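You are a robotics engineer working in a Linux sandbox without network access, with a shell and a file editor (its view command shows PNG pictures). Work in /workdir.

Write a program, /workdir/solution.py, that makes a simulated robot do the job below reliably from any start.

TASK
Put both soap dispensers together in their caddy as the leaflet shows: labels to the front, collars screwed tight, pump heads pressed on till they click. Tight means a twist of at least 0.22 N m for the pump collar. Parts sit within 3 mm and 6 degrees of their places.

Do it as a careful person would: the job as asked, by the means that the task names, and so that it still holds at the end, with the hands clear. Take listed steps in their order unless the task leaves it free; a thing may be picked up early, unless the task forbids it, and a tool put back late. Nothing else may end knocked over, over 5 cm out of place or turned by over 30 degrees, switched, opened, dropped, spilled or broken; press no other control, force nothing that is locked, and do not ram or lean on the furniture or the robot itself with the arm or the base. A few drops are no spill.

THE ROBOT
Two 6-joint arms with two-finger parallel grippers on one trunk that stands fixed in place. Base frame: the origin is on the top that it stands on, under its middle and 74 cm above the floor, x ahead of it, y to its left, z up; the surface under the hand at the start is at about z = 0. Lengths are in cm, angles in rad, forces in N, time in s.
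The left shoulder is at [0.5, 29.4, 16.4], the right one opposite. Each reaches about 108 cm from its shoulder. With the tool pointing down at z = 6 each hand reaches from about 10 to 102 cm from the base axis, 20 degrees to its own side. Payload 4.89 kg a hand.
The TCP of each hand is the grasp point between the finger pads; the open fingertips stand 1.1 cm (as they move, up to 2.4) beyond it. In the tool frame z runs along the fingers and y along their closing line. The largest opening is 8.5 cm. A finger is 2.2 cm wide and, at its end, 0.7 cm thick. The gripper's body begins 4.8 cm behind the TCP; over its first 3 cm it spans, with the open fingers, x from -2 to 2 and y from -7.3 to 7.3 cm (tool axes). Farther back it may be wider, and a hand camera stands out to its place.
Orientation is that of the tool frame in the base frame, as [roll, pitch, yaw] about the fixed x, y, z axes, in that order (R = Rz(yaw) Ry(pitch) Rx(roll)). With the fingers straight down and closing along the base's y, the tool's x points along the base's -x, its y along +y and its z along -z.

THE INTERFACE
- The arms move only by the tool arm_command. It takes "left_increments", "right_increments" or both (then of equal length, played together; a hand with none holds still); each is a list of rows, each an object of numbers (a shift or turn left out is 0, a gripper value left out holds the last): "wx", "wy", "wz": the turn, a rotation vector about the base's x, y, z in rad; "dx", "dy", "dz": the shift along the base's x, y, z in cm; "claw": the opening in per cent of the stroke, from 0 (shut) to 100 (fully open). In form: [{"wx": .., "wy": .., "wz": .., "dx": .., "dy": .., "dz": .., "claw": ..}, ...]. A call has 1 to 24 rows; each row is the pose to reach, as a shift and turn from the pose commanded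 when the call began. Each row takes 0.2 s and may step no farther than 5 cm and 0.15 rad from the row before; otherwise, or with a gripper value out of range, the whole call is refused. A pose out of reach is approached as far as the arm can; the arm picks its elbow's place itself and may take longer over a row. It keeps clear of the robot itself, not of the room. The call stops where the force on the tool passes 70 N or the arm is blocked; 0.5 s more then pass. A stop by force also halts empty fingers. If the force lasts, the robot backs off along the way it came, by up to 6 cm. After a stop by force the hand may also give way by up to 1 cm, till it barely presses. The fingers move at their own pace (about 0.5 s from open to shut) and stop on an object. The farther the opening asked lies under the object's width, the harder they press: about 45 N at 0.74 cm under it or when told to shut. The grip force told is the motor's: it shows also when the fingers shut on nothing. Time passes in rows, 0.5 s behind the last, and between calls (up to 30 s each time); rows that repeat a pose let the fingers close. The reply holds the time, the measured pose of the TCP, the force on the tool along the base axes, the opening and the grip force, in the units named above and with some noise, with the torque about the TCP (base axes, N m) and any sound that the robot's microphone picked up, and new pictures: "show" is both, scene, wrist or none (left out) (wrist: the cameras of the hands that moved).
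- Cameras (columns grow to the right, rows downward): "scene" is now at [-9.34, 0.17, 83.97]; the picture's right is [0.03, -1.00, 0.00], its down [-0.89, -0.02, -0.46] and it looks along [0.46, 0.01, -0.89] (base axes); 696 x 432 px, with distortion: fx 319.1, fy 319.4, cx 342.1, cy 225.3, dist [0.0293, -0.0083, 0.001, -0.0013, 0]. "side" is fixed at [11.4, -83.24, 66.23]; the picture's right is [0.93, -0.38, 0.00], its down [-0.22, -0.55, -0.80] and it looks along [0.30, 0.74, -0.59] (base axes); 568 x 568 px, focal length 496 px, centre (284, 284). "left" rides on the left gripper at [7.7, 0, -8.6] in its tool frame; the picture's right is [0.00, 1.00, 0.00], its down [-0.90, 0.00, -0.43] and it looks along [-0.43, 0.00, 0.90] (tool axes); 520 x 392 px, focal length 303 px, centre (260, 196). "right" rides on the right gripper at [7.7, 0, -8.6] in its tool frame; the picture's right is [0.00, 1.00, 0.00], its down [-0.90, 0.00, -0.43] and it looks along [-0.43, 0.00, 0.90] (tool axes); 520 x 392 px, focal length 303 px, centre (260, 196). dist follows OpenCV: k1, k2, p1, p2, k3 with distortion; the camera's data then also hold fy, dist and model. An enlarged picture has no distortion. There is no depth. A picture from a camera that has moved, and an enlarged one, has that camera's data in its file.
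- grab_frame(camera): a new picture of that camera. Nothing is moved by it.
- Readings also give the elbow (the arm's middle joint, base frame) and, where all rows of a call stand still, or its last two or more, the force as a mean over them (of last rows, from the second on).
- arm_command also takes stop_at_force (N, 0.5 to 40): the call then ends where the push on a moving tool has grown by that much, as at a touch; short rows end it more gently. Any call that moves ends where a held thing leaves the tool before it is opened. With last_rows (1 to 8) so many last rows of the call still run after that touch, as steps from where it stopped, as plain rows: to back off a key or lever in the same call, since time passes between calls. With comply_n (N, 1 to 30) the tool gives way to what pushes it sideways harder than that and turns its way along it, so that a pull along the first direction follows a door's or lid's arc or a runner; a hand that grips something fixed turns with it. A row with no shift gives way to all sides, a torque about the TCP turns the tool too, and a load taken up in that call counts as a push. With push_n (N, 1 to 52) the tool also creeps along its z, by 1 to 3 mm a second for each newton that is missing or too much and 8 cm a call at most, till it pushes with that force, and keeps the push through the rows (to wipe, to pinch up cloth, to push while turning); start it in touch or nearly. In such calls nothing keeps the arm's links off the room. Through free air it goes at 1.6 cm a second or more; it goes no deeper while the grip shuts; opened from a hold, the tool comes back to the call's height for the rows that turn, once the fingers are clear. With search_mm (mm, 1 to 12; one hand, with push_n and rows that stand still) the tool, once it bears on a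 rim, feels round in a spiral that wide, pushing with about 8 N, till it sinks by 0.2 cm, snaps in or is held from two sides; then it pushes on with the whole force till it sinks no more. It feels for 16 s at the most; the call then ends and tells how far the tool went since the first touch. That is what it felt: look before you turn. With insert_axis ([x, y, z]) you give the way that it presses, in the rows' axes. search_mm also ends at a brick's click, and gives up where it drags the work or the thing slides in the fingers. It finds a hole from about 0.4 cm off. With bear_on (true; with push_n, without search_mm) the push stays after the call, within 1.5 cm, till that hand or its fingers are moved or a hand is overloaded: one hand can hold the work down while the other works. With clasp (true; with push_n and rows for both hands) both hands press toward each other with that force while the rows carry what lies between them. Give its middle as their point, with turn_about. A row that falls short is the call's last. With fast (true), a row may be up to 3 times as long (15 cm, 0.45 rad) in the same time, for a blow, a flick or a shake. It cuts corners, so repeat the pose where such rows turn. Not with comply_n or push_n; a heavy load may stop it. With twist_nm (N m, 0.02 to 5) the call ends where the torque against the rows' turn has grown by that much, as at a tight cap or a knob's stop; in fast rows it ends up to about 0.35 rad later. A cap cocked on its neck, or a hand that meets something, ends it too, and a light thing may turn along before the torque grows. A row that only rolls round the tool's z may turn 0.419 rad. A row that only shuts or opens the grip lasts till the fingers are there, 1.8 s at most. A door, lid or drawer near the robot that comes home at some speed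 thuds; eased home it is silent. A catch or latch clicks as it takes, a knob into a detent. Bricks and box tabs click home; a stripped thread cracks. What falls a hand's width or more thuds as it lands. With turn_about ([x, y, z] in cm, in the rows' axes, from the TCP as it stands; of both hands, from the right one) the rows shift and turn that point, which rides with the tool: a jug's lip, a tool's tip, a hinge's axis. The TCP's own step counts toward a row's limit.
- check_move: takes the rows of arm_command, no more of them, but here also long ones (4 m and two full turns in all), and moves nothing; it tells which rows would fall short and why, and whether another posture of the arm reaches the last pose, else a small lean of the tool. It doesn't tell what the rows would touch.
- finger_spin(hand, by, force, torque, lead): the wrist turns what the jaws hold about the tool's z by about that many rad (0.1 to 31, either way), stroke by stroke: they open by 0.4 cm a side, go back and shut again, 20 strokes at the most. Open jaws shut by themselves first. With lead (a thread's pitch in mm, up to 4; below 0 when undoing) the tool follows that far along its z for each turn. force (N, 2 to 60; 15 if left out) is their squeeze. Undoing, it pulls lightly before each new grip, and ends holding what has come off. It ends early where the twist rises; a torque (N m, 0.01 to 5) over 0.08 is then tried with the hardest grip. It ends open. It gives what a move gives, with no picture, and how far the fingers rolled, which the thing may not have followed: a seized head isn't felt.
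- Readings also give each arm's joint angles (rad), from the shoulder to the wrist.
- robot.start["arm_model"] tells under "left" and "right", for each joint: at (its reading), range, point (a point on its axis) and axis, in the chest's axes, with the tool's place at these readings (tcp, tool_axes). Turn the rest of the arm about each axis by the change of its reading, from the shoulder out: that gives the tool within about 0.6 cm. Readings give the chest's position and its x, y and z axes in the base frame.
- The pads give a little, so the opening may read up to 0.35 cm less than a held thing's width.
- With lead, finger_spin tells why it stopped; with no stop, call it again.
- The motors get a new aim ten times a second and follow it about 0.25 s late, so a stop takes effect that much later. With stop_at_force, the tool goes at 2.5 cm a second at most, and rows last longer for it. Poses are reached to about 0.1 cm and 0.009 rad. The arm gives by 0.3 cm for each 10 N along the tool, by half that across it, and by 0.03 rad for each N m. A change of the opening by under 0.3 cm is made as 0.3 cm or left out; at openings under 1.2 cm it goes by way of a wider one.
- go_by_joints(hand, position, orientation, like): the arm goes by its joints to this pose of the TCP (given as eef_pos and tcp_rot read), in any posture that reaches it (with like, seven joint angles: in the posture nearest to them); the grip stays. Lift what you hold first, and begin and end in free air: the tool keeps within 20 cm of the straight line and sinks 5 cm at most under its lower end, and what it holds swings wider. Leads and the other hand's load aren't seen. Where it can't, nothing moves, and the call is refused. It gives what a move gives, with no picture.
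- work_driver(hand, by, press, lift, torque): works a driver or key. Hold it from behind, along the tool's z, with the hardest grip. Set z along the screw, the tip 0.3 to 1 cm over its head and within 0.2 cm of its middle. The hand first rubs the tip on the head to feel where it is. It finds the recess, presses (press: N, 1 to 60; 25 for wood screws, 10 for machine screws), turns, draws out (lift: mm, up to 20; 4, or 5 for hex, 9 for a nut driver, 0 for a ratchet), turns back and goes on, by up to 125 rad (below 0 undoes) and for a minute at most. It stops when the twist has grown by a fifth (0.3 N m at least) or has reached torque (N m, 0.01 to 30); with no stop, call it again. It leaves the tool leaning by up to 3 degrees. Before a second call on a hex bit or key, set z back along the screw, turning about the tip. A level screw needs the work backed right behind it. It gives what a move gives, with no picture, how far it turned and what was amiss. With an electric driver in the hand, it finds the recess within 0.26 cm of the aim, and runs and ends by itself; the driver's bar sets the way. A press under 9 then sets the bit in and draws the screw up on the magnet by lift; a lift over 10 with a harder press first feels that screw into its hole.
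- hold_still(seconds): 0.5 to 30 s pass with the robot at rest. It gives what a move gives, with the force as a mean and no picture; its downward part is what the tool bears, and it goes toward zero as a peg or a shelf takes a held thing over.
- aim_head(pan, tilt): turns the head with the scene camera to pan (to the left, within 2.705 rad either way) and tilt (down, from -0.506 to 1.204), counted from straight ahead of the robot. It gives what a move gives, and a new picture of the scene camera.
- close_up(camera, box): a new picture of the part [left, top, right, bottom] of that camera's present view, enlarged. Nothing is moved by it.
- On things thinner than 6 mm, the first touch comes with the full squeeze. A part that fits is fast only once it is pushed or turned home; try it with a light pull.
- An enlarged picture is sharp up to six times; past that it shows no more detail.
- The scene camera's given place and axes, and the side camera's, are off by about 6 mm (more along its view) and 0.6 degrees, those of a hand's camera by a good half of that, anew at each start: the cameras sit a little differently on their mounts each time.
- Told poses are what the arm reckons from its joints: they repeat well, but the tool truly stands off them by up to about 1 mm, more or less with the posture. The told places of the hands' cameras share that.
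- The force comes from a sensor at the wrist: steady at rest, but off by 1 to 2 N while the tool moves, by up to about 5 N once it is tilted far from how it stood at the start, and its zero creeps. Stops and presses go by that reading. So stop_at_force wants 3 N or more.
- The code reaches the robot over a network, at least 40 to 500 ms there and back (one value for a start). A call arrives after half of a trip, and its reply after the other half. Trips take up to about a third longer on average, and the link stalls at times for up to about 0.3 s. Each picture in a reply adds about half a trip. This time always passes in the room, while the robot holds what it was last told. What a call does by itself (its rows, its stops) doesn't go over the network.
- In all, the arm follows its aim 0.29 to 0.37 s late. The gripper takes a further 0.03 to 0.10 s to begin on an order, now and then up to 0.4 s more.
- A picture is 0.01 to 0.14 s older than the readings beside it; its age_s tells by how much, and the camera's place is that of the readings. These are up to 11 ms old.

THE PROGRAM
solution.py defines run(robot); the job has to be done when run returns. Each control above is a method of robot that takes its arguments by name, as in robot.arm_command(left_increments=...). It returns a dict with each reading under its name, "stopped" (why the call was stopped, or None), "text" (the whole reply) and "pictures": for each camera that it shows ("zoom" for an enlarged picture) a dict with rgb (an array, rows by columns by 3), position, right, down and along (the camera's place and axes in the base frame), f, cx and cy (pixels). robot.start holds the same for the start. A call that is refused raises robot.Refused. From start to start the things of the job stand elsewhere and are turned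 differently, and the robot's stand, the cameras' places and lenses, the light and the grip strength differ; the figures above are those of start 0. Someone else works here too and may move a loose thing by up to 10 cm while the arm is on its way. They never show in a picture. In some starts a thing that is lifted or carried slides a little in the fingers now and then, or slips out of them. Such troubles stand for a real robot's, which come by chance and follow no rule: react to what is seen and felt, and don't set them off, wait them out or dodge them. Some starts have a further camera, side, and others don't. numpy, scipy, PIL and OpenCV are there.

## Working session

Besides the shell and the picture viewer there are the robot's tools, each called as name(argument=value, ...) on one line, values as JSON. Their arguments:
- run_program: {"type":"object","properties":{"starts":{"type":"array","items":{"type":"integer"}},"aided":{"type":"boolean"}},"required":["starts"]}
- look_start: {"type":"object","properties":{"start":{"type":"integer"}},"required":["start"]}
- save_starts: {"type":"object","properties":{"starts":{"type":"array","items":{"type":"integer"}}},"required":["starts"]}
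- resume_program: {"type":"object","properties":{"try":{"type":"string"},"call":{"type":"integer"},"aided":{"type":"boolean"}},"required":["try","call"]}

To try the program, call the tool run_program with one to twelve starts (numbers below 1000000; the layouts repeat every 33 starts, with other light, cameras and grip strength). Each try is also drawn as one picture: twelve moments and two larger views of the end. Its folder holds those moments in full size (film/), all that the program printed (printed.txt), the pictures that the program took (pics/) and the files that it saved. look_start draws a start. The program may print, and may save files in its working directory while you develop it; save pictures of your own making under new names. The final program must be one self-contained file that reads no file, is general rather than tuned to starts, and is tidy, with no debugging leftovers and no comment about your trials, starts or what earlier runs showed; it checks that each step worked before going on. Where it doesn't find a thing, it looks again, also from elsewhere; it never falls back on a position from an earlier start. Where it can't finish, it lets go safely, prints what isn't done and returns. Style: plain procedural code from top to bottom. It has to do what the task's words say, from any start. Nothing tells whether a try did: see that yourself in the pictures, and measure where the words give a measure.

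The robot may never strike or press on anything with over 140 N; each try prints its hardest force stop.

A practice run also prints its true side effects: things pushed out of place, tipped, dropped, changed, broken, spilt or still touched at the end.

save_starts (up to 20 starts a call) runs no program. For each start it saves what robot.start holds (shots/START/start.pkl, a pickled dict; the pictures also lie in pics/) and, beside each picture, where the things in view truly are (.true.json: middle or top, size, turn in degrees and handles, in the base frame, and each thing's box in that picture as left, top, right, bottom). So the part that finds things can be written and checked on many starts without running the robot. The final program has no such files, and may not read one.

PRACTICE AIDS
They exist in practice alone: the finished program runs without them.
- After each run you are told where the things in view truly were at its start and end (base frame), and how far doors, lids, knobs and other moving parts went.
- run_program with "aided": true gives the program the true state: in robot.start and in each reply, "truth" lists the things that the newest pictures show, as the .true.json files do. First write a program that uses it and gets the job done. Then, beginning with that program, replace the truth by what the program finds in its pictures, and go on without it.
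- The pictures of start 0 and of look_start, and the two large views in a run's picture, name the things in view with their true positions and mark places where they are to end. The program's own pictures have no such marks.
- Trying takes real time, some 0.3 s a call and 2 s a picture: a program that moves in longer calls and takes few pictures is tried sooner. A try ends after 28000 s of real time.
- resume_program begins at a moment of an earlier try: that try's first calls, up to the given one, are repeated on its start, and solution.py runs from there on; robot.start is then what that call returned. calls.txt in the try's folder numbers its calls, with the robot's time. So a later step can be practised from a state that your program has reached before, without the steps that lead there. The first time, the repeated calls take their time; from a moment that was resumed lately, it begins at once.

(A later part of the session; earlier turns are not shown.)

```bash
cd /workdir && cat src/e_moves.py src/f_survey.py
```

```text
# ---------------------------------------------------------------- moving and looking

WIDEST = 8.5
GIVE = 0.03                             # of the arm along the tool, in cm for each newton


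class Setback(Exception):
    """A step didn't work."""


def note(reply):
    """Takes in the robot's reply, and notices when the held part is gone."""
    S.reply = reply
    part = S.held
    if part:
        part.clicked |= 'heard: snap' in reply['text']
        part.pose = tool_pose(part.hand) @ part.grip
        if gap_of(part.hand) < part.gap - 0.25:
            S.held, S.things, S.outdated = None, all_but(part), True
            raise Setback(f'the {part.kind} slipped out of the fingers')


def rows_to(hand, poses, gap):
    """The rows that lead from the present pose through the poses, as an argument for the robot."""
    now, turn, rows = tool_pose(hand), np.zeros(3), []
    for pose in poses:
        short = turn_of(pose @ inverse(now))
        turn = min((short, short - 2 * np.pi * unit(short)), key=lambda way: np.linalg.norm(way - turn))
        rows.append(dict(zip(('dx', 'dy', 'dz', 'wx', 'wy', 'wz'), np.r_[(pose - now)[:3, 3], turn].tolist())))
    if gap is not None:
        rows[0]['claw'] = gap / WIDEST * 100
    return {hand + '_increments': rows}


def play(hand, poses, gap=None, **options):
    """Leads the tool through the poses. False if it was stopped."""
    for first in range(0, len(poses), 20):
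        if not is_near(tool_pose(hand), poses[first], 4.95, 0.149):
            return False
        note(S.robot.arm_command(**rows_to(hand, poses[first:first + 20], gap), **options))
        if S.reply['stopped']:
            return False
    return True


def set_gap(hand, gap):
    play(hand, [tool_pose(hand)], max(gap, 0))


def glide(hand, goal, step=4.4):
    """Goes straight through free air."""
    if not play(hand, straight(tool_pose(hand), goal, step)) or gap_between(tool_pose(hand), goal) > 0.7:
        raise Setback(f'the {hand} arm was held up')


def rise(hand, height):
    glide(hand, frame(height * Z) @ tool_pose(hand), 2.5)


def feel(hand, start, goal, force, step):
    """Goes from the start, where the tool nearly is, toward the goal, till the push has grown by the force."""
    return play(hand, [start, *straight(start, goal, step)], stop_at_force=force)


def bar(hand, pose, width):
    """Rules out the postures within so many rad of the one for that pose."""
    S.arms[hand].barred.append((postures(hand, pose[None])[0][0], width))


def follow(hand, goal, gap, beyond=()):
    """Takes the tool to the goal and the empty fingers to the gap. False if there is no clear way there and on to the poses beyond."""
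    poses, claw = route(hand, goal, gap, tool_pose(other_hand(hand))), None if is_holding(hand) else gap
    if poses is None:
        return False
    S.verdict = S.robot.check_move(**rows_to(hand, [*poses[::-(len(poses) // 21 + 1)][::-1], *beyond], claw))['text']
    if 'fall short' in S.verdict:
        return False
    if not play(hand, poses, claw) or gap_between(tool_pose(hand), goal) > 1:
        bar(hand, goal, 0.3 if S.reply['stopped'] else 0.1)
        raise Setback(f'the {hand} arm was held up on its way')
    return True


def parkings(hand):
    """Poses that keep the hand out of the way: aside, or high up with the shoulder turned back. The one that it has comes first."""
    side, base = 1 if hand == 'left' else -1, frame((*S.arms[hand].points[0, :2], 0))
    poses = [frame((x, side * y, z)) @ DOWNWARD for x, y, z in ((40, 46, 42), (41, 28, 54))]
    poses += [base @ turned(Z, -side * bearing) @ frame((42, -13 * side, 94)) @ turned(Y, 95) for bearing in (30, 50, 68)]
    return sorted(poses, key=lambda pose: gap_between(tool_pose(hand), pose) > 1.5)


def park(hand, poses):
    return any(gap_between(tool_pose(hand), pose) < 1.5 or follow(hand, pose, WIDEST) for pose in poses)


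def travel(hand, goal, gap=WIDEST, beyond=()):
    """Takes the tool to the goal, with the other hand parked where it leaves room. False if there is no clear way."""
    other, last, S.verdict = other_hand(hand), np.array([goal, *beyond][-1:]), ''
    joints = postures(hand, last)[0]
    for pose in parkings(other):
        if room_at(hand, last, joints, gap, [], pose).min() > 0 and route(hand, goal, gap, pose) and park(other, [pose]):
            if follow(hand, goal, gap, beyond):
                S.busy = hand
                return True
            if 'fall short' in S.verdict and 'the other arm' not in S.verdict:
                break
    if 'fall short' in S.verdict:
        bar(hand, last[0], 0.1)
    return False


def reach_one(hands, poses, penalties=0, beyond=None):
    """Takes one of the hands to the handiest of the poses, and gives that hand and the pose's index.
    beyond: for each pose, one that the tool is to go on to."""
    costs = np.array([effort(hand, poses, WIDEST, all_but(S.held)) + penalties + 0.5 * (hand != S.busy) for hand in hands])
    for which, index in zip(*np.unravel_index(np.argsort(costs, None)[:12], costs.shape)):
        if np.isfinite(costs[which, index]) and travel(hands[which], poses[index], beyond=() if beyond is None else [beyond[index]]):
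            return hands[which], index
    raise Setback('no clear way was found')


def camera_at(hand, eye, target, down):
    """The tool pose that has the camera at the eye, looking at the target with the picture's down toward that side."""
    along = unit(np.subtract(target, eye))
    right = unit(np.cross(down, along))
    return frame_from_axes(eye, [right, np.cross(along, right), along]) @ inverse(S.mount[hand])


def look(hand, point=None, size=None):
    """A view from the hand's camera: all of it, or so many cm round the point, enlarged."""
    if point is None:
        return make_view(hand, S.robot.grab_frame(camera=hand)['pictures'][hand], gap_of(hand))
    lens = S.robot.start['pictures'][hand]
    whole = np.array(lens['rgb'].shape[1::-1])
    local = apply(inverse(tool_pose(hand) @ S.mount[hand] @ S.correction[hand]), point)
    half = whole / 2 * np.clip(size * lens['f'] / local[2] / whole[1], 0.2, 1)
    centre = (local[:2] / local[2] * lens['f'] + (lens['cx'], lens['cy'])).clip(half, whole - half)
    box = [int(round(bound)) for bound in (*(centre - half), *(centre + half))]
    return make_view(hand, S.robot.close_up(camera=hand, box=box)['pictures']['zoom'], gap_of(hand))


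# ---------------------------------------------------------------- surveying the bench

LOOKOUTS = {'left': [((48, 22), (34, 42)), ((31, 15), (25, 30)), ((38, 4), (36, 6)), ((42, 46), (42, 48))],
            'right': [((32, -12), (32, -12)), ((42, -27), (39, -27)), ((42, -44), (42, -44))]}
FURTHER_LOOKOUTS = {'left': [((26, 8), (14, 14)), ((36, 52), (20, 58)), ((56, 36), (58, 40))],
                    'right': [((26, -14), (14, -16)), ((52, -34), (56, -34))]}
NEAREST_BOARD = (31, -30, 0)            # the walls are reckoned from the pump board; from here till it is found
STOCK = {'green bottle': 1, 'amber bottle': 1, 'insert': 2, 'head': 2, 'collar': 2, 'seal': 2, 'sleeve': 2}


def is_fitted(thing):
    return any(thing is part for part in fitted_parts())


def loose(*kinds):
    return [thing for thing in of_kind(*kinds) if not is_fitted(thing) and thing is not S.held]


def overview(hand):
    """Wide views of the hand's side of the bench; with each further search they are more, and from other places."""
    views = []
    offset = 4 * min(S.searches, 1) * np.array([np.cos(2.4 * S.searches), np.sin(2.4 * S.searches)])
    for eye, target in LOOKOUTS[hand] + (FURTHER_LOOKOUTS[hand] if S.fruitless else []):
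        pose = camera_at(hand, (*(eye + offset), 46), (*target, 0), X)
        if np.isfinite(effort(hand, pose, WIDEST, all_but(S.held))[0]) and travel(hand, pose):
            views.append(look(hand))
    return views


def fitted_parts():
    return [part for stack in S.stacks.values() for part in stack.values()]


def move_caddy(pose):
    """What is fitted in the caddy moves with it."""
    caddy = of_kind('caddy')[0]
    for part in fitted_parts():
        part.pose = pose @ inverse(caddy.pose) @ part.pose
    caddy.pose = pose


def place_fixture(kind, views):
    """Finds a piece of furniture, or finds it again. True if it shows."""
    known = next(iter(of_kind(kind)), None)
    others, found = all_but(known, *of_kind('unknown')), []
    if known:
        found.append(make_thing(kind, known.pose))
        seen_in = sights(middle_of(known), known.shape.radius + 1.5, views, others)
        fit(found[0], seen_in, LEVEL, 0.2)
        refit(found[0], seen_in, (1.5, 1.5, 0), LEVEL)
    if not known or found[0].score < 0.25:
        found.append(find_fixture(kind, views, [thing for thing in others if not is_fitted(thing)]))
    best = max(found, key=lambda thing: thing.score)
    if not known and (best.score > 0.2 or kind == 'basket'):
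        S.things.append(best)
    elif best.score > 0.2:
        if kind == 'caddy':
            move_caddy(best.pose)
        known.pose = best.pose
    return best.score > 0.2


def calibrate(hand):
    """Measures the hand camera's place on the caddy, seen from above at several wrist angles."""
    for caddy in of_kind('caddy'):
        above, views = frame(caddy.pose[:3, 3]), []
        for y, z, yaw in ((0, 32, 0), (-9 if hand == 'right' or above[1, 3] > 6 else 9, 26, 0), (0, 22, 0), (0, 22, 90), (0, 22, -90)):
            if travel(hand, above @ frame((0, y, z)) @ turned(Z, yaw) @ DOWNWARD):
                views.append(look(hand, middle_of(caddy), 20))
        others = all_but(caddy, *of_kind('unknown'))
        scores = fit_mount(hand, caddy, sights(middle_of(caddy), 11, views, others)) if len(views) > 3 else [0]
        if min(scores) > max(0.25, 0.7 * max(scores)):
            S.calibrated.add(hand)
        else:
            S.correction[hand] = np.eye(4)


def survey():
    """Looks over the whole bench and finds the furniture and the loose parts anew."""
    S.things = all_but(*[part for part in loose(*STOCK) if not is_aloft(part.shape, part.pose)], *of_kind('unknown'))
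    if not of_kind('leaflet') or (len(of_kind(*POCKETS)) < 2 and not S.fruitless):
        S.things.append(make_thing('unknown', np.eye(4)))
    views = overview('right')
    if not of_kind('pump board') and place_fixture('pump board', views):
        of_kind('walls')[0].pose = frame(of_kind('pump board')[0].pose[:3, 3])
    views += overview('left')
    for hand in HANDS:
        if hand not in S.calibrated and place_fixture('caddy', views):
            calibrate(hand)
    for kind in FIXTURES:
        place_fixture(kind, views)
    S.searches += 1
    if len(S.calibrated) < 2 or not of_kind('leaflet') or not of_kind('pump board'):
        S.fruitless = True
        raise Setback('the caddy, the pump board or the leaflet was not found')
    S.things, S.spares, S.views, S.outdated = all_but(*of_kind('unknown')), [], views, False
    for kind, total in STOCK.items():
        count = total - len(of_kind(kind))
        found = [thing for thing in find_parts(kind, views, count) if thing.score > 0.13] if count else []
        S.things += found[:count]
        S.spares += found[count:count + 2]


def next_part(kind, near):
    """The loose part of that kind to go for: one that lies at the given place, or else the one that was seen best."""
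    for _ in range(4):
        spares = [thing for thing in S.spares if thing.kind == kind]
        if spares and not loose(kind):
            S.things.append(spares[0])
            S.spares = [thing for thing in S.spares if thing is not spares[0]]
        if loose(kind) and not S.outdated:
            S.fruitless = False
            return max(loose(kind), key=lambda part: part.score - 0.2 * len(part.tried) + (gap_between(part.pose, near) < 4))
        survey()
        S.fruitless = True
    raise Setback(f'no {kind} was found')
```

```bash
cd /workdir && cat src/g_handle.py
```

```text
# ---------------------------------------------------------------- picking up and setting down

def holding(width, height, bite, squeeze, spins, lean):
    """width: between the pads. height: where they pinch the part. bite: how far the fingertips reach past that.
    squeeze: how far under the width they are told to close. spins: the angles about its axis at which it can be held.
    lean: how far the tool may lean from that axis when the part is put on its seat."""
    return SimpleNamespace(width=width, height=height, bite=bite, squeeze=squeeze, spins=spins, lean=lean)


ALL_ROUND, SQUARE = range(0, 360, 15), range(0, 360, 90)
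HOLDS = {'amber bottle': holding(5.4, 7.0, 1.5, 1.0, SQUARE, 30), 'green bottle': holding(5.4, 7.0, 1.5, 1.0, SQUARE, 30),
         'seal': holding(2.78, 0.71, 0.45, 0.55, ALL_ROUND, 15), 'insert': holding(0.77, 11.8, 1.25, 0.77, ALL_ROUND, 75),
         'collar': holding(3.5, 1.0, 0.7, 0.7, ALL_ROUND, 15), 'sleeve': holding(1.5, 0.6, 0.35, 0.6, ALL_ROUND, 15),
         'head': holding(2.6, 1.6, 0.75, 1.0, (0, 180, 25, -25, 155, 205), 15)}


def recognise(part, views):
    """Finds the part's pose in close views. If it isn't there, it is struck off."""
    lowest, believed = lowest_of(part), part.score > 0.25
    settle(part, sights_of(part, views), 0.3)
    if part.score < 0.4 or tilt_of(part.pose) > 1:
        reach = 3.5 if part.kind in POCKETS else 1.2
        rival = identify(part.kind, middle_of(part), views, TILTS[part.kind], reach, all_but(part), lowest if lowest > 5 else None)
        if rival.score > part.score + 0.05:
            part.pose, part.score = rival.pose, rival.score
    if part.score < 0.22:
        S.things = all_but(part)
        S.outdated |= believed
        raise Setback(f'the {part.kind} is not where it was seen')


def face_label(bottle, views):
    """Turns the bottle's frame so that its front is the side most likely to bear the label. True if that side is certain."""
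    signs = label_signs(bottle, views)
    bottle.pose = bottle.pose @ turned(Z, 90 * np.argmax(signs + (0.1, 0, 0, 0)))
    return signs.max() > 0.8 or np.sort(signs)[-2] < -0.8


def inspect(bottle):
    """Looks at the bottle from two or three sides, for its pose and its label."""
    views = []
    for count in (1, 2, 3):
        middle = middle_of(bottle)
        ways = [turned(Z, heading)[:3, :3] @ turned(Y, slope)[:3, 2] for heading in range(0, 360, 30) for slope in (25, 40)]
        unseen = [(bottle.pose @ turned(Z, 90 * side))[:3, 0] for side in np.flatnonzero(np.abs(label_signs(bottle, S.views + views)) < 0.8)]
        gains = [sum(way @ normal > 0.35 for normal in unseen)
                 + min([angle_between(way, eye_pose(view)[:3, 3] - middle) for view in views] + [45]) / 10 for way in ways]
        poses = [camera_at('left', middle + 33 * way, middle, down) for way in ways for down in (X, Y, -Y, -X)]
        hand, _ = reach_one(HANDS, poses, penalties=-np.repeat(gains, 4))
        views.append(look(hand, middle, 22))
        if count > 1:
            recognise(bottle, views)
            if face_label(bottle, views):
                break
    return views


def grips_on(part, leans):
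    """Tool poses that hold the part, each with its lean from the part's axis and how far the pads are off their best place."""
    hold, pose, grips = HOLDS[part.kind], part.pose, []
    if hold.spins is ALL_ROUND and 1 < tilt_of(pose) < 179:
        pose = pose @ turned(Z, np.degrees(np.arctan2(pose[2, 1], pose[2, 0])))
    tip, pinch = fingertip(hold.width), apply(pose, hold.height * Z)
    for spin, lean in itertools.product(hold.spins, leans):
        tool = pose @ frame(hold.height * Z) @ turned(Z, spin) @ turned(Y, lean) @ DOWNWARD @ frame((hold.bite - tip) * Z)
        shifts = [0 * Z]
        if lean and part.kind not in POCKETS:
            shifts += [lift * unit(Z - tool[2, 1] * tool[:3, 1]) for lift in (0.2, 0.4, 0.6)]
        elif part.kind in ('seal', 'sleeve'):
            shifts += [aside * tool[:3, 0] for aside in (-0.55, 0.55)]
        elif part.kind in POCKETS and abs(lean) > 60:
            shifts += [-lower * pose[:3, 2] for lower in (2.4, 4.8)]
        for shift in shifts if tool[2, 2] < -0.35 else []:
            x, _, z = apply(inverse(frame(shift) @ tool), pinch)
            if part.kind in POCKETS or (z < tip - 0.15 and abs(x) + z < tip + 0.45):
                grips.append((frame(shift) @ tool, lean, np.linalg.norm(shift) / (3 if part.kind in POCKETS else 1)))
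    return grips


def plan_grasps(part, seat, leans):
    """Ways to take the part at those leans from its axis. Along its axis alone, they have to suit its seat too."""
    hold, others, plans = HOLDS[part.kind], all_but(part), []
    grips = grips_on(part, leans)
    for play_room in () if not grips else (2.0, 1.0) if part.kind in POCKETS else (1.4, 0.7):
        gap, (tools, lean, off) = hold.width + play_room, map(np.array, zip(*grips))
        free = (tool_room(tools, gap, S.things) > SNUG) & (tool_room(tools, hold.width, others) > SNUG)
        tools, lean, off = tools[free], lean[free], off[free]
        if not free.any():
            continue
        hovers = tools @ frame(-(9 if part.kind in POCKETS else 6) * Z)
        crowded = 2 * (1.2 - tool_room(frame(Z) @ tools, gap, others)).clip(0) + 6 * (0.3 - tool_room(tools, gap, others)).clip(0)
        slope = np.degrees(np.arccos(-tools[:, 2, 2].clip(-1, 1)))
        cost = crowded + 2 * off - play_room + (slope / 30) ** 2 + (lean / 30) ** 2
        detour = 7 - 1.5 * tool_room(inverse(part.pose) @ tools, gap, []).clip(-3, 0)
        for tried in part.tried:
            cost += 3 * (np.abs(tools[:, :3, 1] @ tried[:3, 1]) > 0.9)
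        for hand in HANDS:
            total = cost + (effort(hand, tools, gap, others) + effort(hand, hovers, gap, S.things)) / 2 + 0.5 * (hand != S.busy)
            onward = np.where(np.abs(lean) <= hold.lean, 0, np.inf)
            if hold.spins is not ALL_ROUND:
                onward += effort(hand, seat @ inverse(part.pose) @ tools, hold.width + 1.5, all_but(part, *of_kind('caddy'))) / 2
            total += np.minimum(onward, detour) if len(leans) > 1 else onward
            plans += [SimpleNamespace(cost=total[i], hand=hand, tool=tools[i], hover=hovers[i], gap=gap, direct=np.isfinite(onward[i]),
                                      at_hand=is_near(tool_pose(hand), hovers[i], 3, 0.4)) for i in np.flatnonzero(np.isfinite(total))]
    return plans


def hover_over(part, seat, choices, loyalty):
    """Takes a hand over the part for the best grip that it can get to. Choices of leans that give none are struck off.
    loyalty: how much worse a grip may be over which a hand stands already."""
    while choices:
        tried = []
        for plan in sorted(plan_grasps(part, seat, choices[0]), key=lambda plan: plan.cost - loyalty * plan.at_hand):
            if len(tried) < 20 and not any(plan.hand == other.hand and is_near(plan.tool, other.tool, 9, 0.4) for other in tried):
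                if travel(plan.hand, plan.hover, plan.gap, [plan.tool]):
                    return plan
                tried.append(plan)
        choices.pop(0)
    part.tried.append(np.eye(4))
    raise Setback(f'the {part.kind} cannot be reached')


def take_hold(hand, part):
    """Closes the fingers on the part and checks that they have it."""
    hold = HOLDS[part.kind]
    set_gap(hand, hold.width - hold.squeeze)
    if abs(gap_of(hand) - hold.width + 0.1) > 0.3:
        raise Setback(f'the fingers missed the {part.kind}')
    part.hand, part.gap, part.grip = hand, gap_of(hand), inverse(tool_pose(hand)) @ part.pose
    S.held = part


def grasp(part, seat):
    """Looks closely and takes hold of the part; it is held direct if that grip will do for putting it on its seat."""
    views = inspect(part) if part.kind in POCKETS else []
    choices = [[0], range(-135, 136, 15)]
    for count in range(4):
        plan = hover_over(part, seat, choices, 1.5 * count ** 2)
        if count and plan.at_hand:
            break
        views.append(look(plan.hand, middle_of(part), 2 * part.shape.radius + 3.5))
        if part.kind in POCKETS and score_of(part, sights_of(part, views[-1:])) < 0.15:
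            views = views[-1:]
        recognise(part, views)
        if part.kind in POCKETS:
            face_label(part, views)
    else:
        raise Setback(f'the pose of the {part.kind} stays unclear')
    part.tried.append(plan.tool)
    feel(plan.hand, plan.hover, plan.tool, 8, 0.5)
    if gap_between(tool_pose(plan.hand), plan.tool) > 0.25:
        raise Setback(f'the fingers met something on their way to the {part.kind}')
    take_hold(plan.hand, part)
    part.tried, part.direct = [], plan.direct


def lift(part):
    """Lifts the part off its peg or out of its rack, then draws back the way that the hand came."""
    upright = tilt_of(part.pose) < 10
    rise(part.hand, 13 if upright and part.kind == 'insert' else 3.2 if upright and part.kind in POCKETS else 1)
    glide(part.hand, tool_pose(part.hand) @ frame(-4 * Z), 2.5)


def check_grip():
    """Looks at the held part: it may have slid or turned between the pads."""
    part, hand = S.held, S.held.hand
    view = look(hand, middle_of(part), 2 * part.shape.radius + 3)
    tool, slide = view.fingers.pose, min(2.5, part.shape.radius)
    give = np.array([0.02 if part.kind in POCKETS else 0.08, 0.05, 0.05, 0.001, 0.004, 0.03 if part.kind == 'head' else 0.001])
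    part.pose = tool @ part.grip
    seen_in = sights_of(part, [view], slide)
    fit(part, seen_in, give, 0.1, tool[:3, :3])
    refit(part, seen_in, (0, 0, slide), give * (1, 1, 3, 1, 1, 1), tool[:3, :3])
    refit(part, seen_in, (slide / 2, 0, slide), (0.5, 0.05, 0.5, 0.002, 0.1, give[5]), tool[:3, :3])
    part.grip = inverse(tool) @ part.pose
    part.pose = tool_pose(hand) @ part.grip


def let_go(hand):
    S.held = None
    set_gap(hand, min(gap_of(hand) + 1.2, WIDEST))


def free_spots(count):
    """Open places on the bare bench top, handy to both arms and to the caddy."""
    spots = grid(np.arange(18, 50, 3), np.arange(-30, 46, 3), [0.5])
    room = room_among(all_but(S.held), spots, 0, 8.0)
    from_bases = np.min([np.hypot(*(spots - arm.points[0]).T[:2]) for arm in S.arms.values()], axis=0)
    cost = np.hypot(*(spots - middle_of(of_kind('caddy')[0])).T[:2]) / 10 - room + (36 - from_bases).clip(0)
    best = [i for i in np.argsort(cost) if room[i] > 0.6 * S.held.shape.radius + 1.5]
    return spots[best[:count]] - 0.5 * Z


def set_down():
    """Puts the held part on a free place, as near to upright as the hand can turn it.
    A bottle that wouldn't stand is laid flat, so that it can be taken from the side of its neck."""
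    part, hand = S.held, S.held.hand
    check_grip()
    axis, others = part.grip[:3, 2], all_but(part)
    upright = np.degrees(np.arctan2(axis[0], -axis[2]))
    tilts = {max(0, abs(upright) - lean) for lean in (90, 75, 60, 45)}
    if part.kind in (*POCKETS, 'insert'):
        tilts = {90 if tilt > 10 or part.kind == 'insert' else tilt for tilt in tilts}
    places = list(itertools.product(enumerate(free_spots(14)), range(0, 360, 30)))
    goals, costs = [], []
    for tilt in tilts:
        turns = [turned(Z, heading) @ turned(Y, upright - np.copysign(tilt, upright)) @ DOWNWARD for _, heading in places]
        poses = np.array([resting(part.shape, turn @ part.grip, spot, 0) for turn, ((_, spot), _) in zip(turns, places)]) @ inverse(part.grip)
        short = max(0, 0.2 - tool_room(poses[:1], part.gap, [])[0])
        poses = frame((short + 0.3) * Z) @ poses
        cost = tilt / 5 + 20 * short + np.array([rank / 4 for (rank, _), _ in places])
        cost += (effort(hand, poses, WIDEST, others) + effort(hand, poses @ frame(-6 * Z), WIDEST, others)) / 2
        if tilt == 90:
            regrips = poses @ turned(Y, np.copysign(40, upright) - upright) @ frame(-4 * Z)
            cost += np.min([effort(hand, regrips @ turned(Z, spin), WIDEST, others) for spin in (0, 180)], axis=0).clip(0, 30)
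        goals, costs = [*goals, *poses], [*costs, *cost]
    _, index = reach_one([hand], frame(3 * Z) @ goals, penalties=np.array(costs), beyond=goals)
    feel(hand, frame(3 * Z) @ goals[index], frame(-0.4 * Z) @ goals[index], 4, 0.25)
    let_go(hand)
    glide(hand, tool_pose(hand) @ frame(-6 * Z), 2.5)
```

```bash
cd /workdir && cat src/h_steps.py src/z_dev.py; cat mk.sh
```

```text
# ---------------------------------------------------------------- putting the dispensers together

def seating(height, entry, rest, slack, guide):
    """height: of the part's foot over the bench when it is home. entry: how much higher it may first touch.
    rest: how much higher it is when the hand has lowered it. slack: within so much of that, it is surely on its seat.
    guide: the part by which the hand aims."""
    return SimpleNamespace(height=height, entry=entry, rest=rest, slack=slack, guide=guide)


SEATS = {'bottle': seating(CADDY_FLOOR, 2.8, 0, 1.5, None), 'seal': seating(11.5, 0.6, 0.25, 0.22, 'bottle'),
         'insert': seating(2.3, 10.0, 0, 1.5, 'seal'), 'collar': seating(10.8, 4.9, 0.9, 0.4, 'insert'),
         'sleeve': seating(12.8, 2.9, 0, 0.9, 'insert'), 'head': seating(14.55, 1.15, 0.65, 0.25, 'insert')}
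TIGHT = 0.22
POCKET_PLAY = 2.6                       # tightening turns a bottle clockwise in its pocket by up to so many degrees
FAINT = 0.15


def seat_of(step, pocket):
    """The pose of that step's part when it is home."""
    seat = of_kind('caddy')[0].pose @ frame((0, POCKETS[pocket], SEATS[step].height))
    if SEATS[step].guide:
        seat[:2, 3] = S.stacks[pocket][SEATS[step].guide].pose[:2, 3]
    return seat @ turned(Z, -POCKET_PLAY / 2 if step == 'head' else 0)


def showing(part, pose):
    """What there is to see of the part when it sits at that pose on a bottle."""
    return make_thing('stem' if part.kind == 'insert' else part.kind, pose)


def seek_caddy(hand):
    """Looks for the caddy from high above the place where it last stood."""
    place = middle_of(of_kind('caddy')[0])
    poses = [camera_at(hand, place + (0, y, 44), place, X) for y in (-9, 9)]
    if not place_fixture('caddy', [look(hand) for pose in poses if travel(hand, pose)]):
        raise Setback('the caddy was not found')


def sight_caddy(hand):
    """The caddy as the hand's camera shows it near its place."""
    caddy = of_kind('caddy')[0]
    seen_in = sights_of(caddy, [look(hand, middle_of(caddy), 22)])
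    found = make_thing('caddy', caddy.pose)
    fit(found, seen_in, LEVEL, 0.15)
    refit(found, seen_in, (1.5, 1.5, 0), LEVEL)
    return found


def sight_seat(hand, step, pocket):
    """Measures where the caddy and the part that takes the next one stand. False if the caddy doesn't show where it was."""
    found, stack = sight_caddy(hand), S.stacks[pocket]
    if found.score < 0.2:
        return False
    move_caddy(found.pose)
    if SEATS[step].guide:
        guide = stack[SEATS[step].guide]
        seen_in = sights_of(guide, [look(hand, apply(guide.pose, (guide.shape.height - 1) * Z), 9)])
        found, give = showing(guide, guide.pose), (0.3, 0.3, 0.01, 0.0005, 0.0005, 0.005)
        fit(found, seen_in, give, 0.1)
        if refit(found, seen_in, (0.5, 0.5, 0), give) > FAINT:
            guide.pose[:2, 3] = found.pose[:2, 3] + found.pose[:2, 2] * guide.shape.height
        elif guide is list(stack.values())[-1]:
            stack.popitem()
            raise Setback(f'the {guide.kind} no longer shows on its seat')
    return True


def excess(part, step):
    """How much higher the part is than the hand should be able to lower it."""
    return part.pose[2, 3] - SEATS[step].height - SEATS[step].rest


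def put_on(step, pocket):
    """Lowers the held part onto its seat, or onto the thread or catch above it."""
    part, hand, seat = S.held, S.held.hand, SEATS[step]
    spins = ALL_ROUND if HOLDS[part.kind].spins is ALL_ROUND else [0]
    for attempt in range(3):
        goals = np.array([seat_of(step, pocket) @ turned(Z, spin) @ inverse(part.grip) for spin in spins])
        costs = effort(hand, goals, WIDEST, all_but(part, of_kind('caddy')[0], *S.stacks[pocket].values()))
        hovers = [frame((seat.entry + 7) * Z + 2 * side * goal[:3, 1]) @ goal for goal in goals for side in (1, -1)]
        _, index = reach_one([hand], hovers, penalties=np.repeat(costs, 2), beyond=np.repeat(frame(seat.rest * Z) @ goals, 2, 0))
        check_grip()
        if not sight_seat(hand, step, pocket):
            seek_caddy(other_hand(hand))
            continue
        goal = seat_of(step, pocket) @ turned(Z, spins[index // 2]) @ inverse(part.grip)
        above, bottom = frame((seat.entry + 0.7) * Z) @ goal, frame((seat.rest - 0.2) * Z) @ goal
        glide(hand, frame(2 * Z) @ above)
        glide(hand, above)
        if feel(hand, above, bottom, 5, 0.3 if step == 'insert' else 0.15) and sight_caddy(hand).score < 0.06:
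            glide(hand, above)
            continue
        if excess(part, step) > 0.25:
            check_grip()
        if 0.25 < excess(part, step) < seat.slack:
            feel(hand, tool_pose(hand), bottom, 5, 0.15)
        elif excess(part, step) > seat.slack and attempt and step != 'insert':
            play(hand, [tool_pose(hand)] * 2, push_n=9, search_mm=3, insert_axis=[0, 0, -1])
        if excess(part, step) < seat.slack:
            return
        rise(hand, seat.entry + 2 - seat.rest - excess(part, step))
    raise Setback(f'the {part.kind} does not go onto its seat')


def tighten(hand, collar, seat):
    """Screws the collar down, then proves the twist with the hardest grip."""
    hold = HOLDS['collar']

    def square(foot, spin=0):
        place = np.r_[collar.pose[:2, 3], foot + hold.height - hold.bite + fingertip(hold.width)]
        return frame(place) @ turned(Z, yaw_of(tool_pose(hand)) + 180 + spin) @ DOWNWARD

    S.held = None
    if not is_near(tool_pose(hand), square(collar.pose[2, 3]), 0.2, 0.025):
        set_gap(hand, hold.width + 1.2)
        glide(hand, square(collar.pose[2, 3]))
    for _ in range(3):
        note(S.robot.finger_spin(hand=hand, by=25, force=20, torque=TIGHT + 0.08, lead=3))
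        set_gap(hand, hold.width + 1.2)
        regrips = np.array([square(seat[2, 3] + 0.2, spin) for spin in (0, -30, 30)])
        glide(hand, regrips[np.abs(postures(hand, regrips)[0][:, 5]).argmin()])
        set_gap(hand, 0)
        gripped = tool_pose(hand)
        if gap_of(hand) < hold.width - 0.4:
            break
        play(hand, [gripped @ turned(Z, 0.7 * k) for k in range(1, 21)], twist_nm=TIGHT + 0.05)
        if 'torque' in (S.reply['stopped'] or ''):
            return
    raise Setback('the collar does not come tight')


def press_home(hand, head, seat):
    """Turns the nozzle to the front and pushes the head onto the stem till it clicks. True if it is on."""
    facing = nudged(head.pose, 0, Z * turn_of(seat @ inverse(head.pose)), head.pose[:3, 3])
    if angle_between(head.pose[:3, 0], facing[:3, 0]) > 1.5:
        glide(hand, facing @ inverse(head.grip))
    home = frame((seat[2, 3] - head.pose[2, 3]) * Z) @ tool_pose(hand)
    for force in (22, 32):
        if not head.clicked:
            feel(hand, tool_pose(hand), frame(-GIVE * (force + 3) * Z) @ home, force, 0.08)
            play(hand, [frame(GIVE * S.reply[hand + '_contact_force'][2] * Z) @ tool_pose(hand)])
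    check_grip()
    return head.clicked or head.pose[2, 3] < seat[2, 3] + 0.2


def is_home(part, step, pocket):
    """Looks at the part that was just let go, from further sides if need be, and tells whether it sits where and as it should."""
    hand, seat, views = S.busy, seat_of(step, pocket), []
    aim, size = (apply(seat, 12 * Z), 9) if step == 'insert' else (apply(seat, part.shape.middle), 2 * part.shape.radius + 3)
    for bearings in ((0, 15, -15) if step == 'bottle' else (), (35, 55, 15), (-35, -55, -15)):
        if bearings:
            fronts = [seat @ turned(Z, bearing) @ frame((8, 0, 22 - seat[2, 3])) @ turned(Z, 180) @ DOWNWARD for bearing in bearings]
            reach_one([hand], fronts, penalties=np.arange(3))
        views.append(look(hand, aim, size))
        found, seen_in, higher = showing(part, seat), sights_of(part, views[-2:]), 0.7 * (len(views) > 2)
        fit(found, seen_in, (0.3, 0.3, 0.02, 0.002, 0.002, 0.1), 0.15)
        refit(found, seen_in, (0.7, 0.7, higher), (0.2, 0.2, 0.01 + higher / 7, *[0.002 if step == 'insert' else 0.03] * 2, 0.1))
        part.pose, part.score = found.pose, found.score
        if step == 'bottle':
            face_label(part, views)
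        askew = np.degrees(np.linalg.norm(turn_of(part.pose @ inverse(seat)))) if step in ('bottle', 'head') else tilt_of(part.pose)
        if part.score > FAINT and gap_between(part.pose, seat) < 0.5 and askew < (4 if step == 'head' else 7):
            return True
    if part.score < 2 * FAINT:
        part.pose = seat
    return False


def fetch(kind, step, pocket):
    """Gets the step's part into a hand, upright. True if the hand has taken it on the stem, where it was left before."""
    for _ in range(4):
        if S.held:
            set_down()
        part = next_part(kind, seat_of(step, pocket))
        grasp(part, seat_of(step, pocket))
        if SEATS[step].guide == 'insert' and np.hypot(*(part.pose - seat_of(step, pocket))[:2, 3]) < 0.5 and excess(part, step) < 0.5:
            return True
        lift(part)
        if part.direct:
            return False
    raise Setback(f'the {kind} could not be stood upright')


def open_jobs():
    """The steps still to do, in the leaflet's order. The bottle in hand goes first; one that gives trouble waits for the other."""
    pockets = sorted(S.stacks, key=lambda pocket: -1 if S.held and S.held.kind == pocket else S.attempts['bottle', pocket] // 3)
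    return [(step, pocket) for step in SEATS for pocket in pockets if step not in S.stacks[pocket]]


def install():
    """Fetches the part for the next step, fits it and checks it. A part still in hand gets one more try with that grip."""
    step, pocket = open_jobs()[0]
    kind = pocket if step == 'bottle' else step
    S.attempts[step, pocket] += 1
    if S.held and S.held.kind == kind and S.held.direct:
        S.held.direct = False
        put_on(step, pocket)
    elif not fetch(kind, step, pocket):
        put_on(step, pocket)
    part, hand, seat = S.held, S.held.hand, seat_of(step, pocket)
    if step == 'collar':
        tighten(hand, part, seat)
    pressed = step != 'head' or press_home(hand, part, seat)
    let_go(hand)
    rise(hand, 6)
    if not (is_home(part, step, pocket) and pressed):
        raise Setback(f'the {kind} does not sit as it should')
    part.pose = frame(np.r_[(part.pose - seat)[:2, 3], 0]) @ seat
    S.stacks[pocket][step] = part
    print(f'{S.reply["clock"]:.0f} s: the {step} is fitted ({pocket})')


def back_off():
    """After a setback: the hand lets go unless it carries a part, and draws back if it is down among the things."""
    hand = S.busy
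    if not S.held and S.reply[hand + '_grip_force'] > 3:
        let_go(hand)
    if room_among(all_but(S.held), tool_pose(hand)[None, :3, 3], 0, 5.0)[0] < 4 or tool_pose(hand)[2, 3] < 8:
        play(hand, straight(tool_pose(hand), tool_pose(hand) @ frame(-6 * Z), 2.5))


def persist(action, *arguments):
    """Tries the action till it works, a few times at most."""
    for attempt in range(8):
        try:
            if attempt:
                back_off()
            action(*arguments)
            return True
        except (Setback, S.robot.Refused) as setback:
            print(f'{S.reply["clock"]:.0f} s: {setback}')
    return False


def begin(robot):
    S.robot, S.reply, S.held, S.busy = robot, robot.start, None, 'left'
    S.arms = {hand: make_arm(hand) for hand in HANDS}
    S.mount = {hand: inverse(tool_pose(hand)) @ camera_pose(robot.start['pictures'][hand]) for hand in HANDS}
    S.correction, S.calibrated = {hand: np.eye(4) for hand in HANDS}, set()
    S.things = [make_thing('arm base', frame((*arm.points[0, :2], 0))) for arm in S.arms.values()]
    S.things += [make_thing('mast', np.eye(4)), make_thing('walls', frame(NEAREST_BOARD))]
    S.stacks, S.attempts = {pocket: {} for pocket in POCKETS}, collections.Counter()
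    S.spares, S.views, S.searches, S.outdated, S.fruitless = [], [], 0, True, False


def run(robot):
    begin(robot)
    if persist(survey):
        for bottle in sorted(of_kind(*POCKETS), key=lambda bottle: gap_between(bottle.pose, of_kind('caddy')[0].pose)):
            S.stacks[bottle.kind] = S.stacks.pop(bottle.kind)
        while open_jobs() and sum(S.attempts.values()) < 60 and persist(install):
            pass
    if open_jobs():
        persist(back_off)
    if S.held:
        persist(set_down)
    for hand in (S.busy, other_hand(S.busy)):
        persist(park, hand, parkings(hand))
    undone = ', '.join(f'{step} ({pocket})' for step, pocket in open_jobs())
    print(f'Not done: {undone}' if undone else 'Both dispensers are put together.')


# ================================================================ development only
import sys, os, time, pickle, traceback, builtins, re
np.set_printoptions(precision=2, suppress=True, linewidth=200)
D = SimpleNamespace(n=0, truth={}, shots=0, log=open('log.txt', 'w', buffering=1), t0=time.process_time(), w0=time.time(), fails=0)
RESUME = None
CHECKS_COUNT = True
UNTIL = None
MAXFAIL, MAXTIME = 4, 1500
NAMES = {'soap caddy': 'caddy', 'hand soap bottle': 'amber bottle', 'dish soap bottle': 'green bottle', 'neck seal': 'seal', 'pump insert': 'insert',
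         'pump collar': 'collar', 'stem sleeve': 'sleeve', 'pump head': 'head', 'linen basket': 'basket', 'leaflet': 'leaflet',
         'bottle board': 'bottle board', 'pump board': 'pump board'}
def log(*a): builtins.print(*a, file=D.log)
def print(*a):
    log('##', *a)
    if 'is fitted' not in str(a) and 'put together' not in str(a):
        builtins.print(*a); D.fails += 1; snapshot('fail')
        if D.fails >= MAXFAIL or S.reply['clock'] > MAXTIME: raise SystemError('given up')
def chain():
    f, out = sys._getframe(2), []
    while f and f.f_code.co_name not in ('persist', '_run'):
        if not f.f_code.co_name.startswith(('<', '_')) and f.f_code.co_name not in ('play', 'follow'): out.append(f.f_code.co_name)
        f = f.f_back
    return '<'.join(out[:4])
class Proxy:
    def __init__(self, robot): self.r, self.start, self.Refused = robot, robot.start, robot.Refused
    def __getattr__(self, name):
        def _call(**k):
            D.n += 1
            try: r = getattr(self.r, name)(**k)
            except self.r.Refused as e:
                log(D.n, 'REFUSED', name, chain(), e); raise
            hand = k.get('hand') or k.get('camera') or ('left' if 'left_increments' in k else 'right')
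            opts = {a: b for a, b in k.items() if 'increments' not in a and a not in ('hand', 'camera', 'box')}
            if r.get('truth') and r.get('pictures'): D.truth = r['truth']
            if name == 'check_move':
                D.n -= not CHECKS_COUNT
                if 'every row' not in r['text']: log(D.n, hand[0].upper(), 'CHECK', chain(), len(k[hand + '_increments']), r['text'][:130])
            elif hand + '_eef_pos' in r:
                T = frame(r[hand + '_eef_pos'], Rotation.from_euler('xyz', r[hand + '_tcp_rot']).as_rotvec())
                extra = [l for l in r['text'].split('\n') if not re.match(r'(clock|left_|right_|chest|head pan|stopped|left joints allow|right joints allow|hardest press|stops so far|$)', l)]
                log(f"{D.n} {r['clock']:.0f}s {hand[0].upper()} {chain()} n{len(k.get(hand + '_increments', []))} {opts or ''} p{T[:3, 3]} tilt{angle_between(T[:3, 2], -Z):.0f} "
                    f"yaw{(yaw_of(T)) % 360 - 180:.0f} gap{r[hand + '_finger_gap']:.2f} g{r[hand + '_grip_force']:.0f} F{np.array(r[hand + '_contact_force']).round(1)}",
                    ('STOP ' + r['stopped'].replace('the force on the tool changed by as much as was asked', 'touch').split('; the commanded')[0]) if r.get('stopped') else '', ' | '.join(extra)[:400])
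            else: log(D.n, hand[0].upper(), name, chain())
            return r
        return _call
def true_of(thing):
    c = [t for t in (D.truth.values() if isinstance(D.truth, dict) else D.truth) if NAMES.get(t['name']) == thing.kind]
    if not c: return ''
    t = min(c, key=lambda t: np.linalg.norm(middle_of(thing) - t['centre']))
    m = apply(thing.pose, (0, 0, thing.shape.middle[2])) if thing.kind == 'head' and 0 else middle_of(thing)
    return f" err{m - t['centre']} truetilt{t.get('tilt') or 0} dyaw{(yaw_of(thing.pose) - t['yaw'] + 90 + 180) % 360 - 180:.0f}"
def told(thing): return f"{thing.kind} {thing.score:.2f} at{thing.pose[:3, 3]} tilt{tilt_of(thing.pose):.1f} yaw{yaw_of(thing.pose):.0f}" + true_of(thing)
def shot(view, things, name):
    im = (255 * (view.rgb / 255.) ** 0.7).astype('u1').copy()
    for t in things:
        e = outline(t.shape, t.pose, eye_pose(view)[:3, 3], planes_in([view.fingers, *all_but(t)]), 200, True)
        for u, v in project(view, apply(t.pose, e.point)):
            if 0 <= u < im.shape[1] - 1 and 0 <= v < im.shape[0] - 1: im[int(round(v)), int(round(u))] = (0, 255, 0)
    os.makedirs('d', exist_ok=True)
    cv2.imwrite(f'd/{D.n:04d}_{name}.jpg', im[::-1, ::-1, ::-1], [cv2.IMWRITE_JPEG_QUALITY, 88])
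def after(name):
    def _deco(post):
        old = globals()[name]
        def _new(*a, **k):
            try:
                out = old(*a, **k)
            except Setback:
                post(None, *a, **k); raise
            post(out, *a, **k)
            return out
        _new.__name__ = name
        globals()[name] = _new
    return _deco
_make_view = make_view
def make_view(hand, picture, gap):
    v = _make_view(hand, picture, gap); v.rgb = picture['rgb']; D.view = v
    os.makedirs('k', exist_ok=True)
    keep = {k: picture[k] for k in ('position', 'right', 'down', 'along', 'f', 'cx', 'cy')}
    pickle.dump(dict(keep, jpg=cv2.imencode('.png', picture['rgb'])[1], hand=hand, gap=gap, truth=D.truth, why=chain(), mount=S.mount, correction=dict(S.correction),
                     things=[(t.kind, t.pose.copy(), t.score, is_fitted(t), t is S.held) for t in S.things]), open(f'k/{D.n:04d}.pkl', 'wb'))
    return v
@after('survey')
def _(out):
    for t in S.things + S.spares:
        if t.shape.point.size: log('   ', 'spare' if any(t is s for s in S.spares) else '', told(t))
    log('    cpu', round(time.process_time() - D.t0), 'corr', {h: np.r_[c[:3, 3], np.degrees(turn_of(c))] for h, c in S.correction.items()})
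    for i, v in enumerate(S.views): shot(v, [t for t in S.things if t.shape.point.size], f'survey{i}')
@after('recognise')
def _(out, part, views): log('    recognise', told(part)); shot(views[-1], [part], 'rec_' + part.kind[:5])
@after('face_label')
def _(out, bottle, views): log('    label', out, label_signs(bottle, views), told(bottle))
@after('check_grip')
def _(out):
    p = S.held
    if p: log('    grip', p.grip[:3, 3], 'axis', p.grip[:3, 2], told(p)); shot(D.view, [p], 'grip_' + p.kind[:5])
@after('sight_seat')
def _(out, hand, step, pocket):
    g = [of_kind('caddy')[0]] + ([S.stacks[pocket][SEATS[step].guide]] if SEATS[step].guide else [])
    log('    seat', out, D.scores[-2:], *map(told, g)); shot(D.view, g, 'seat_' + step)
D.scores = []
@after('sight_caddy')
def _(out, hand):
    if out: log('    caddy', (out.pose - of_kind('caddy')[0].pose)[:2, 3], told(out))
@after('refit')
def _(out, *a): D.scores.append(round(float(out), 2))
@after('is_home')
def _(out, part, step, pocket): log('    home', out, (part.pose - seat_of(step, pocket))[:3, 3], told(part)); shot(D.view, [part], 'home_' + step)
@after('fit_mount')
def _(out, hand, *a): log('    mount', hand, np.round(out, 2))
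@after('hover_over')
def _(out, part, seat, choices, loyalty):
    if out: log('    plan', len(choices), f'{out.hand} cost{out.cost:.1f} gap{out.gap:.1f} direct{out.direct} near{out.at_hand} p{out.tool[:3, 3]} z{out.tool[:3, 2]} y{out.tool[:3, 1]}')
def snapshot(folder):
    os.makedirs(folder, exist_ok=True)
    pickle.dump({k: v for k, v in vars(S).items() if k not in ('robot', 'views', 'reply')} | {'start': dict(S.robot.start), 'last': dict(S.reply)}, open(f'{folder}/{D.n:04d}.pkl', 'wb'))
_persist = persist
def persist(action, *a):
    if RESUME and action is survey and not D.__dict__.get('skipped'):
        D.skipped = True; return True
    D.begun, D.fails = True, 0
    if action is install and open_jobs()[0][0] == UNTIL: raise SystemError('enough')
    log('=====', action.__name__, open_jobs()[:1], 'call', D.n, 'cpu', round(time.process_time() - D.t0), 'real', round(time.time() - D.w0))
    snapshot('st')
    return _persist(action, *a)
_run, _begin = run, begin
def begin(robot):
    if not RESUME: return _begin(robot)
    saved = pickle.load(open(RESUME, 'rb')); now = robot.start if 'left_eef_pos' in robot.start else saved['last']; saved.pop('last', 0); robot.start = saved.pop('start')
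    vars(S).update(saved); S.robot, S.reply, S.views = robot, now, []
    D.n = int(os.path.basename(RESUME)[:4])
    for t in S.things + S.spares: t.shape = SHAPES[t.kind]
def run(robot):
    try: _run(Proxy(robot))
    except SystemError: log('GIVEN UP')
    except Exception: log(traceback.format_exc()); builtins.print(traceback.format_exc()[-200:])
    log('cpu', round(time.process_time() - D.t0))
#!/bin/bash
# [UNTIL=step] mk.sh [final | resume-pickle]
cd /workdir
if [ "$1" = final ]; then cat src/[a-y]_*.py > solution.py
else cat src/[a-z]_*.py > solution.py; [ -n "$1" ] && sed -i "s#^RESUME = None#RESUME = '/workdir/$1'#" solution.py
  [ -n "$UNTIL" ] && sed -i "s#^UNTIL = None#UNTIL = '$UNTIL'#" solution.py; fi
python -m py_compile solution.py && wc -l solution.py
```

```bash
cd /workdir && grep -n '^##\|=====' runs/024_start11/log.txt | tail -30; ls runs/024_start11 runs/024_start11/fail
```

```text
1:===== survey [('bottle', 'amber bottle')] call 0 cpu 0 real 0
62:===== install [('bottle', 'amber bottle')] call 56 cpu 25 real 151
99:## 142 s: the bottle is fitted (amber bottle)
100:===== install [('bottle', 'green bottle')] call 88 cpu 31 real 244
138:## 189 s: the bottle is fitted (green bottle)
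139:===== install [('seal', 'amber bottle')] call 119 cpu 35 real 295
168:## 222 s: the seal is fitted (amber bottle)
169:===== install [('seal', 'green bottle')] call 143 cpu 38 real 338
199:## 260 s: the seal is fitted (green bottle)
200:===== install [('insert', 'amber bottle')] call 168 cpu 42 real 381
226:## 291 s: the insert is fitted (amber bottle)
227:===== install [('insert', 'green bottle')] call 189 cpu 44 real 423
253:## 321 s: the insert is fitted (green bottle)
254:===== install [('collar', 'amber bottle')] call 210 cpu 46 real 469
291:## 459 s: the collar is fitted (amber bottle)
292:===== install [('collar', 'green bottle')] call 243 cpu 48 real 733
328:## 589 s: the collar is fitted (green bottle)
329:===== install [('sleeve', 'amber bottle')] call 274 cpu 50 real 990
356:## 623 s: the sleeve is fitted (amber bottle)
357:===== install [('sleeve', 'green bottle')] call 297 cpu 53 real 1052
383:## 650 s: the sleeve is fitted (green bottle)
384:===== install [('head', 'amber bottle')] call 318 cpu 55 real 1109
414:## 681 s: the head is fitted (amber bottle)
415:===== install [('head', 'green bottle')] call 342 cpu 57 real 1202
448:## 712 s: the left arm was held up
450:## 714 s: the left arm was held up on its way
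493:## 763 s: the head does not sit as it should
498:## 765 s: the head is not where it was seen
runs/024_start11:
calls.txt
d
fail
film
film.png
k
log.txt
pics
printed.txt
solution.py
st

runs/024_start11/fail:
0368.pkl
0370.pkl
0408.pkl
0411.pkl
```

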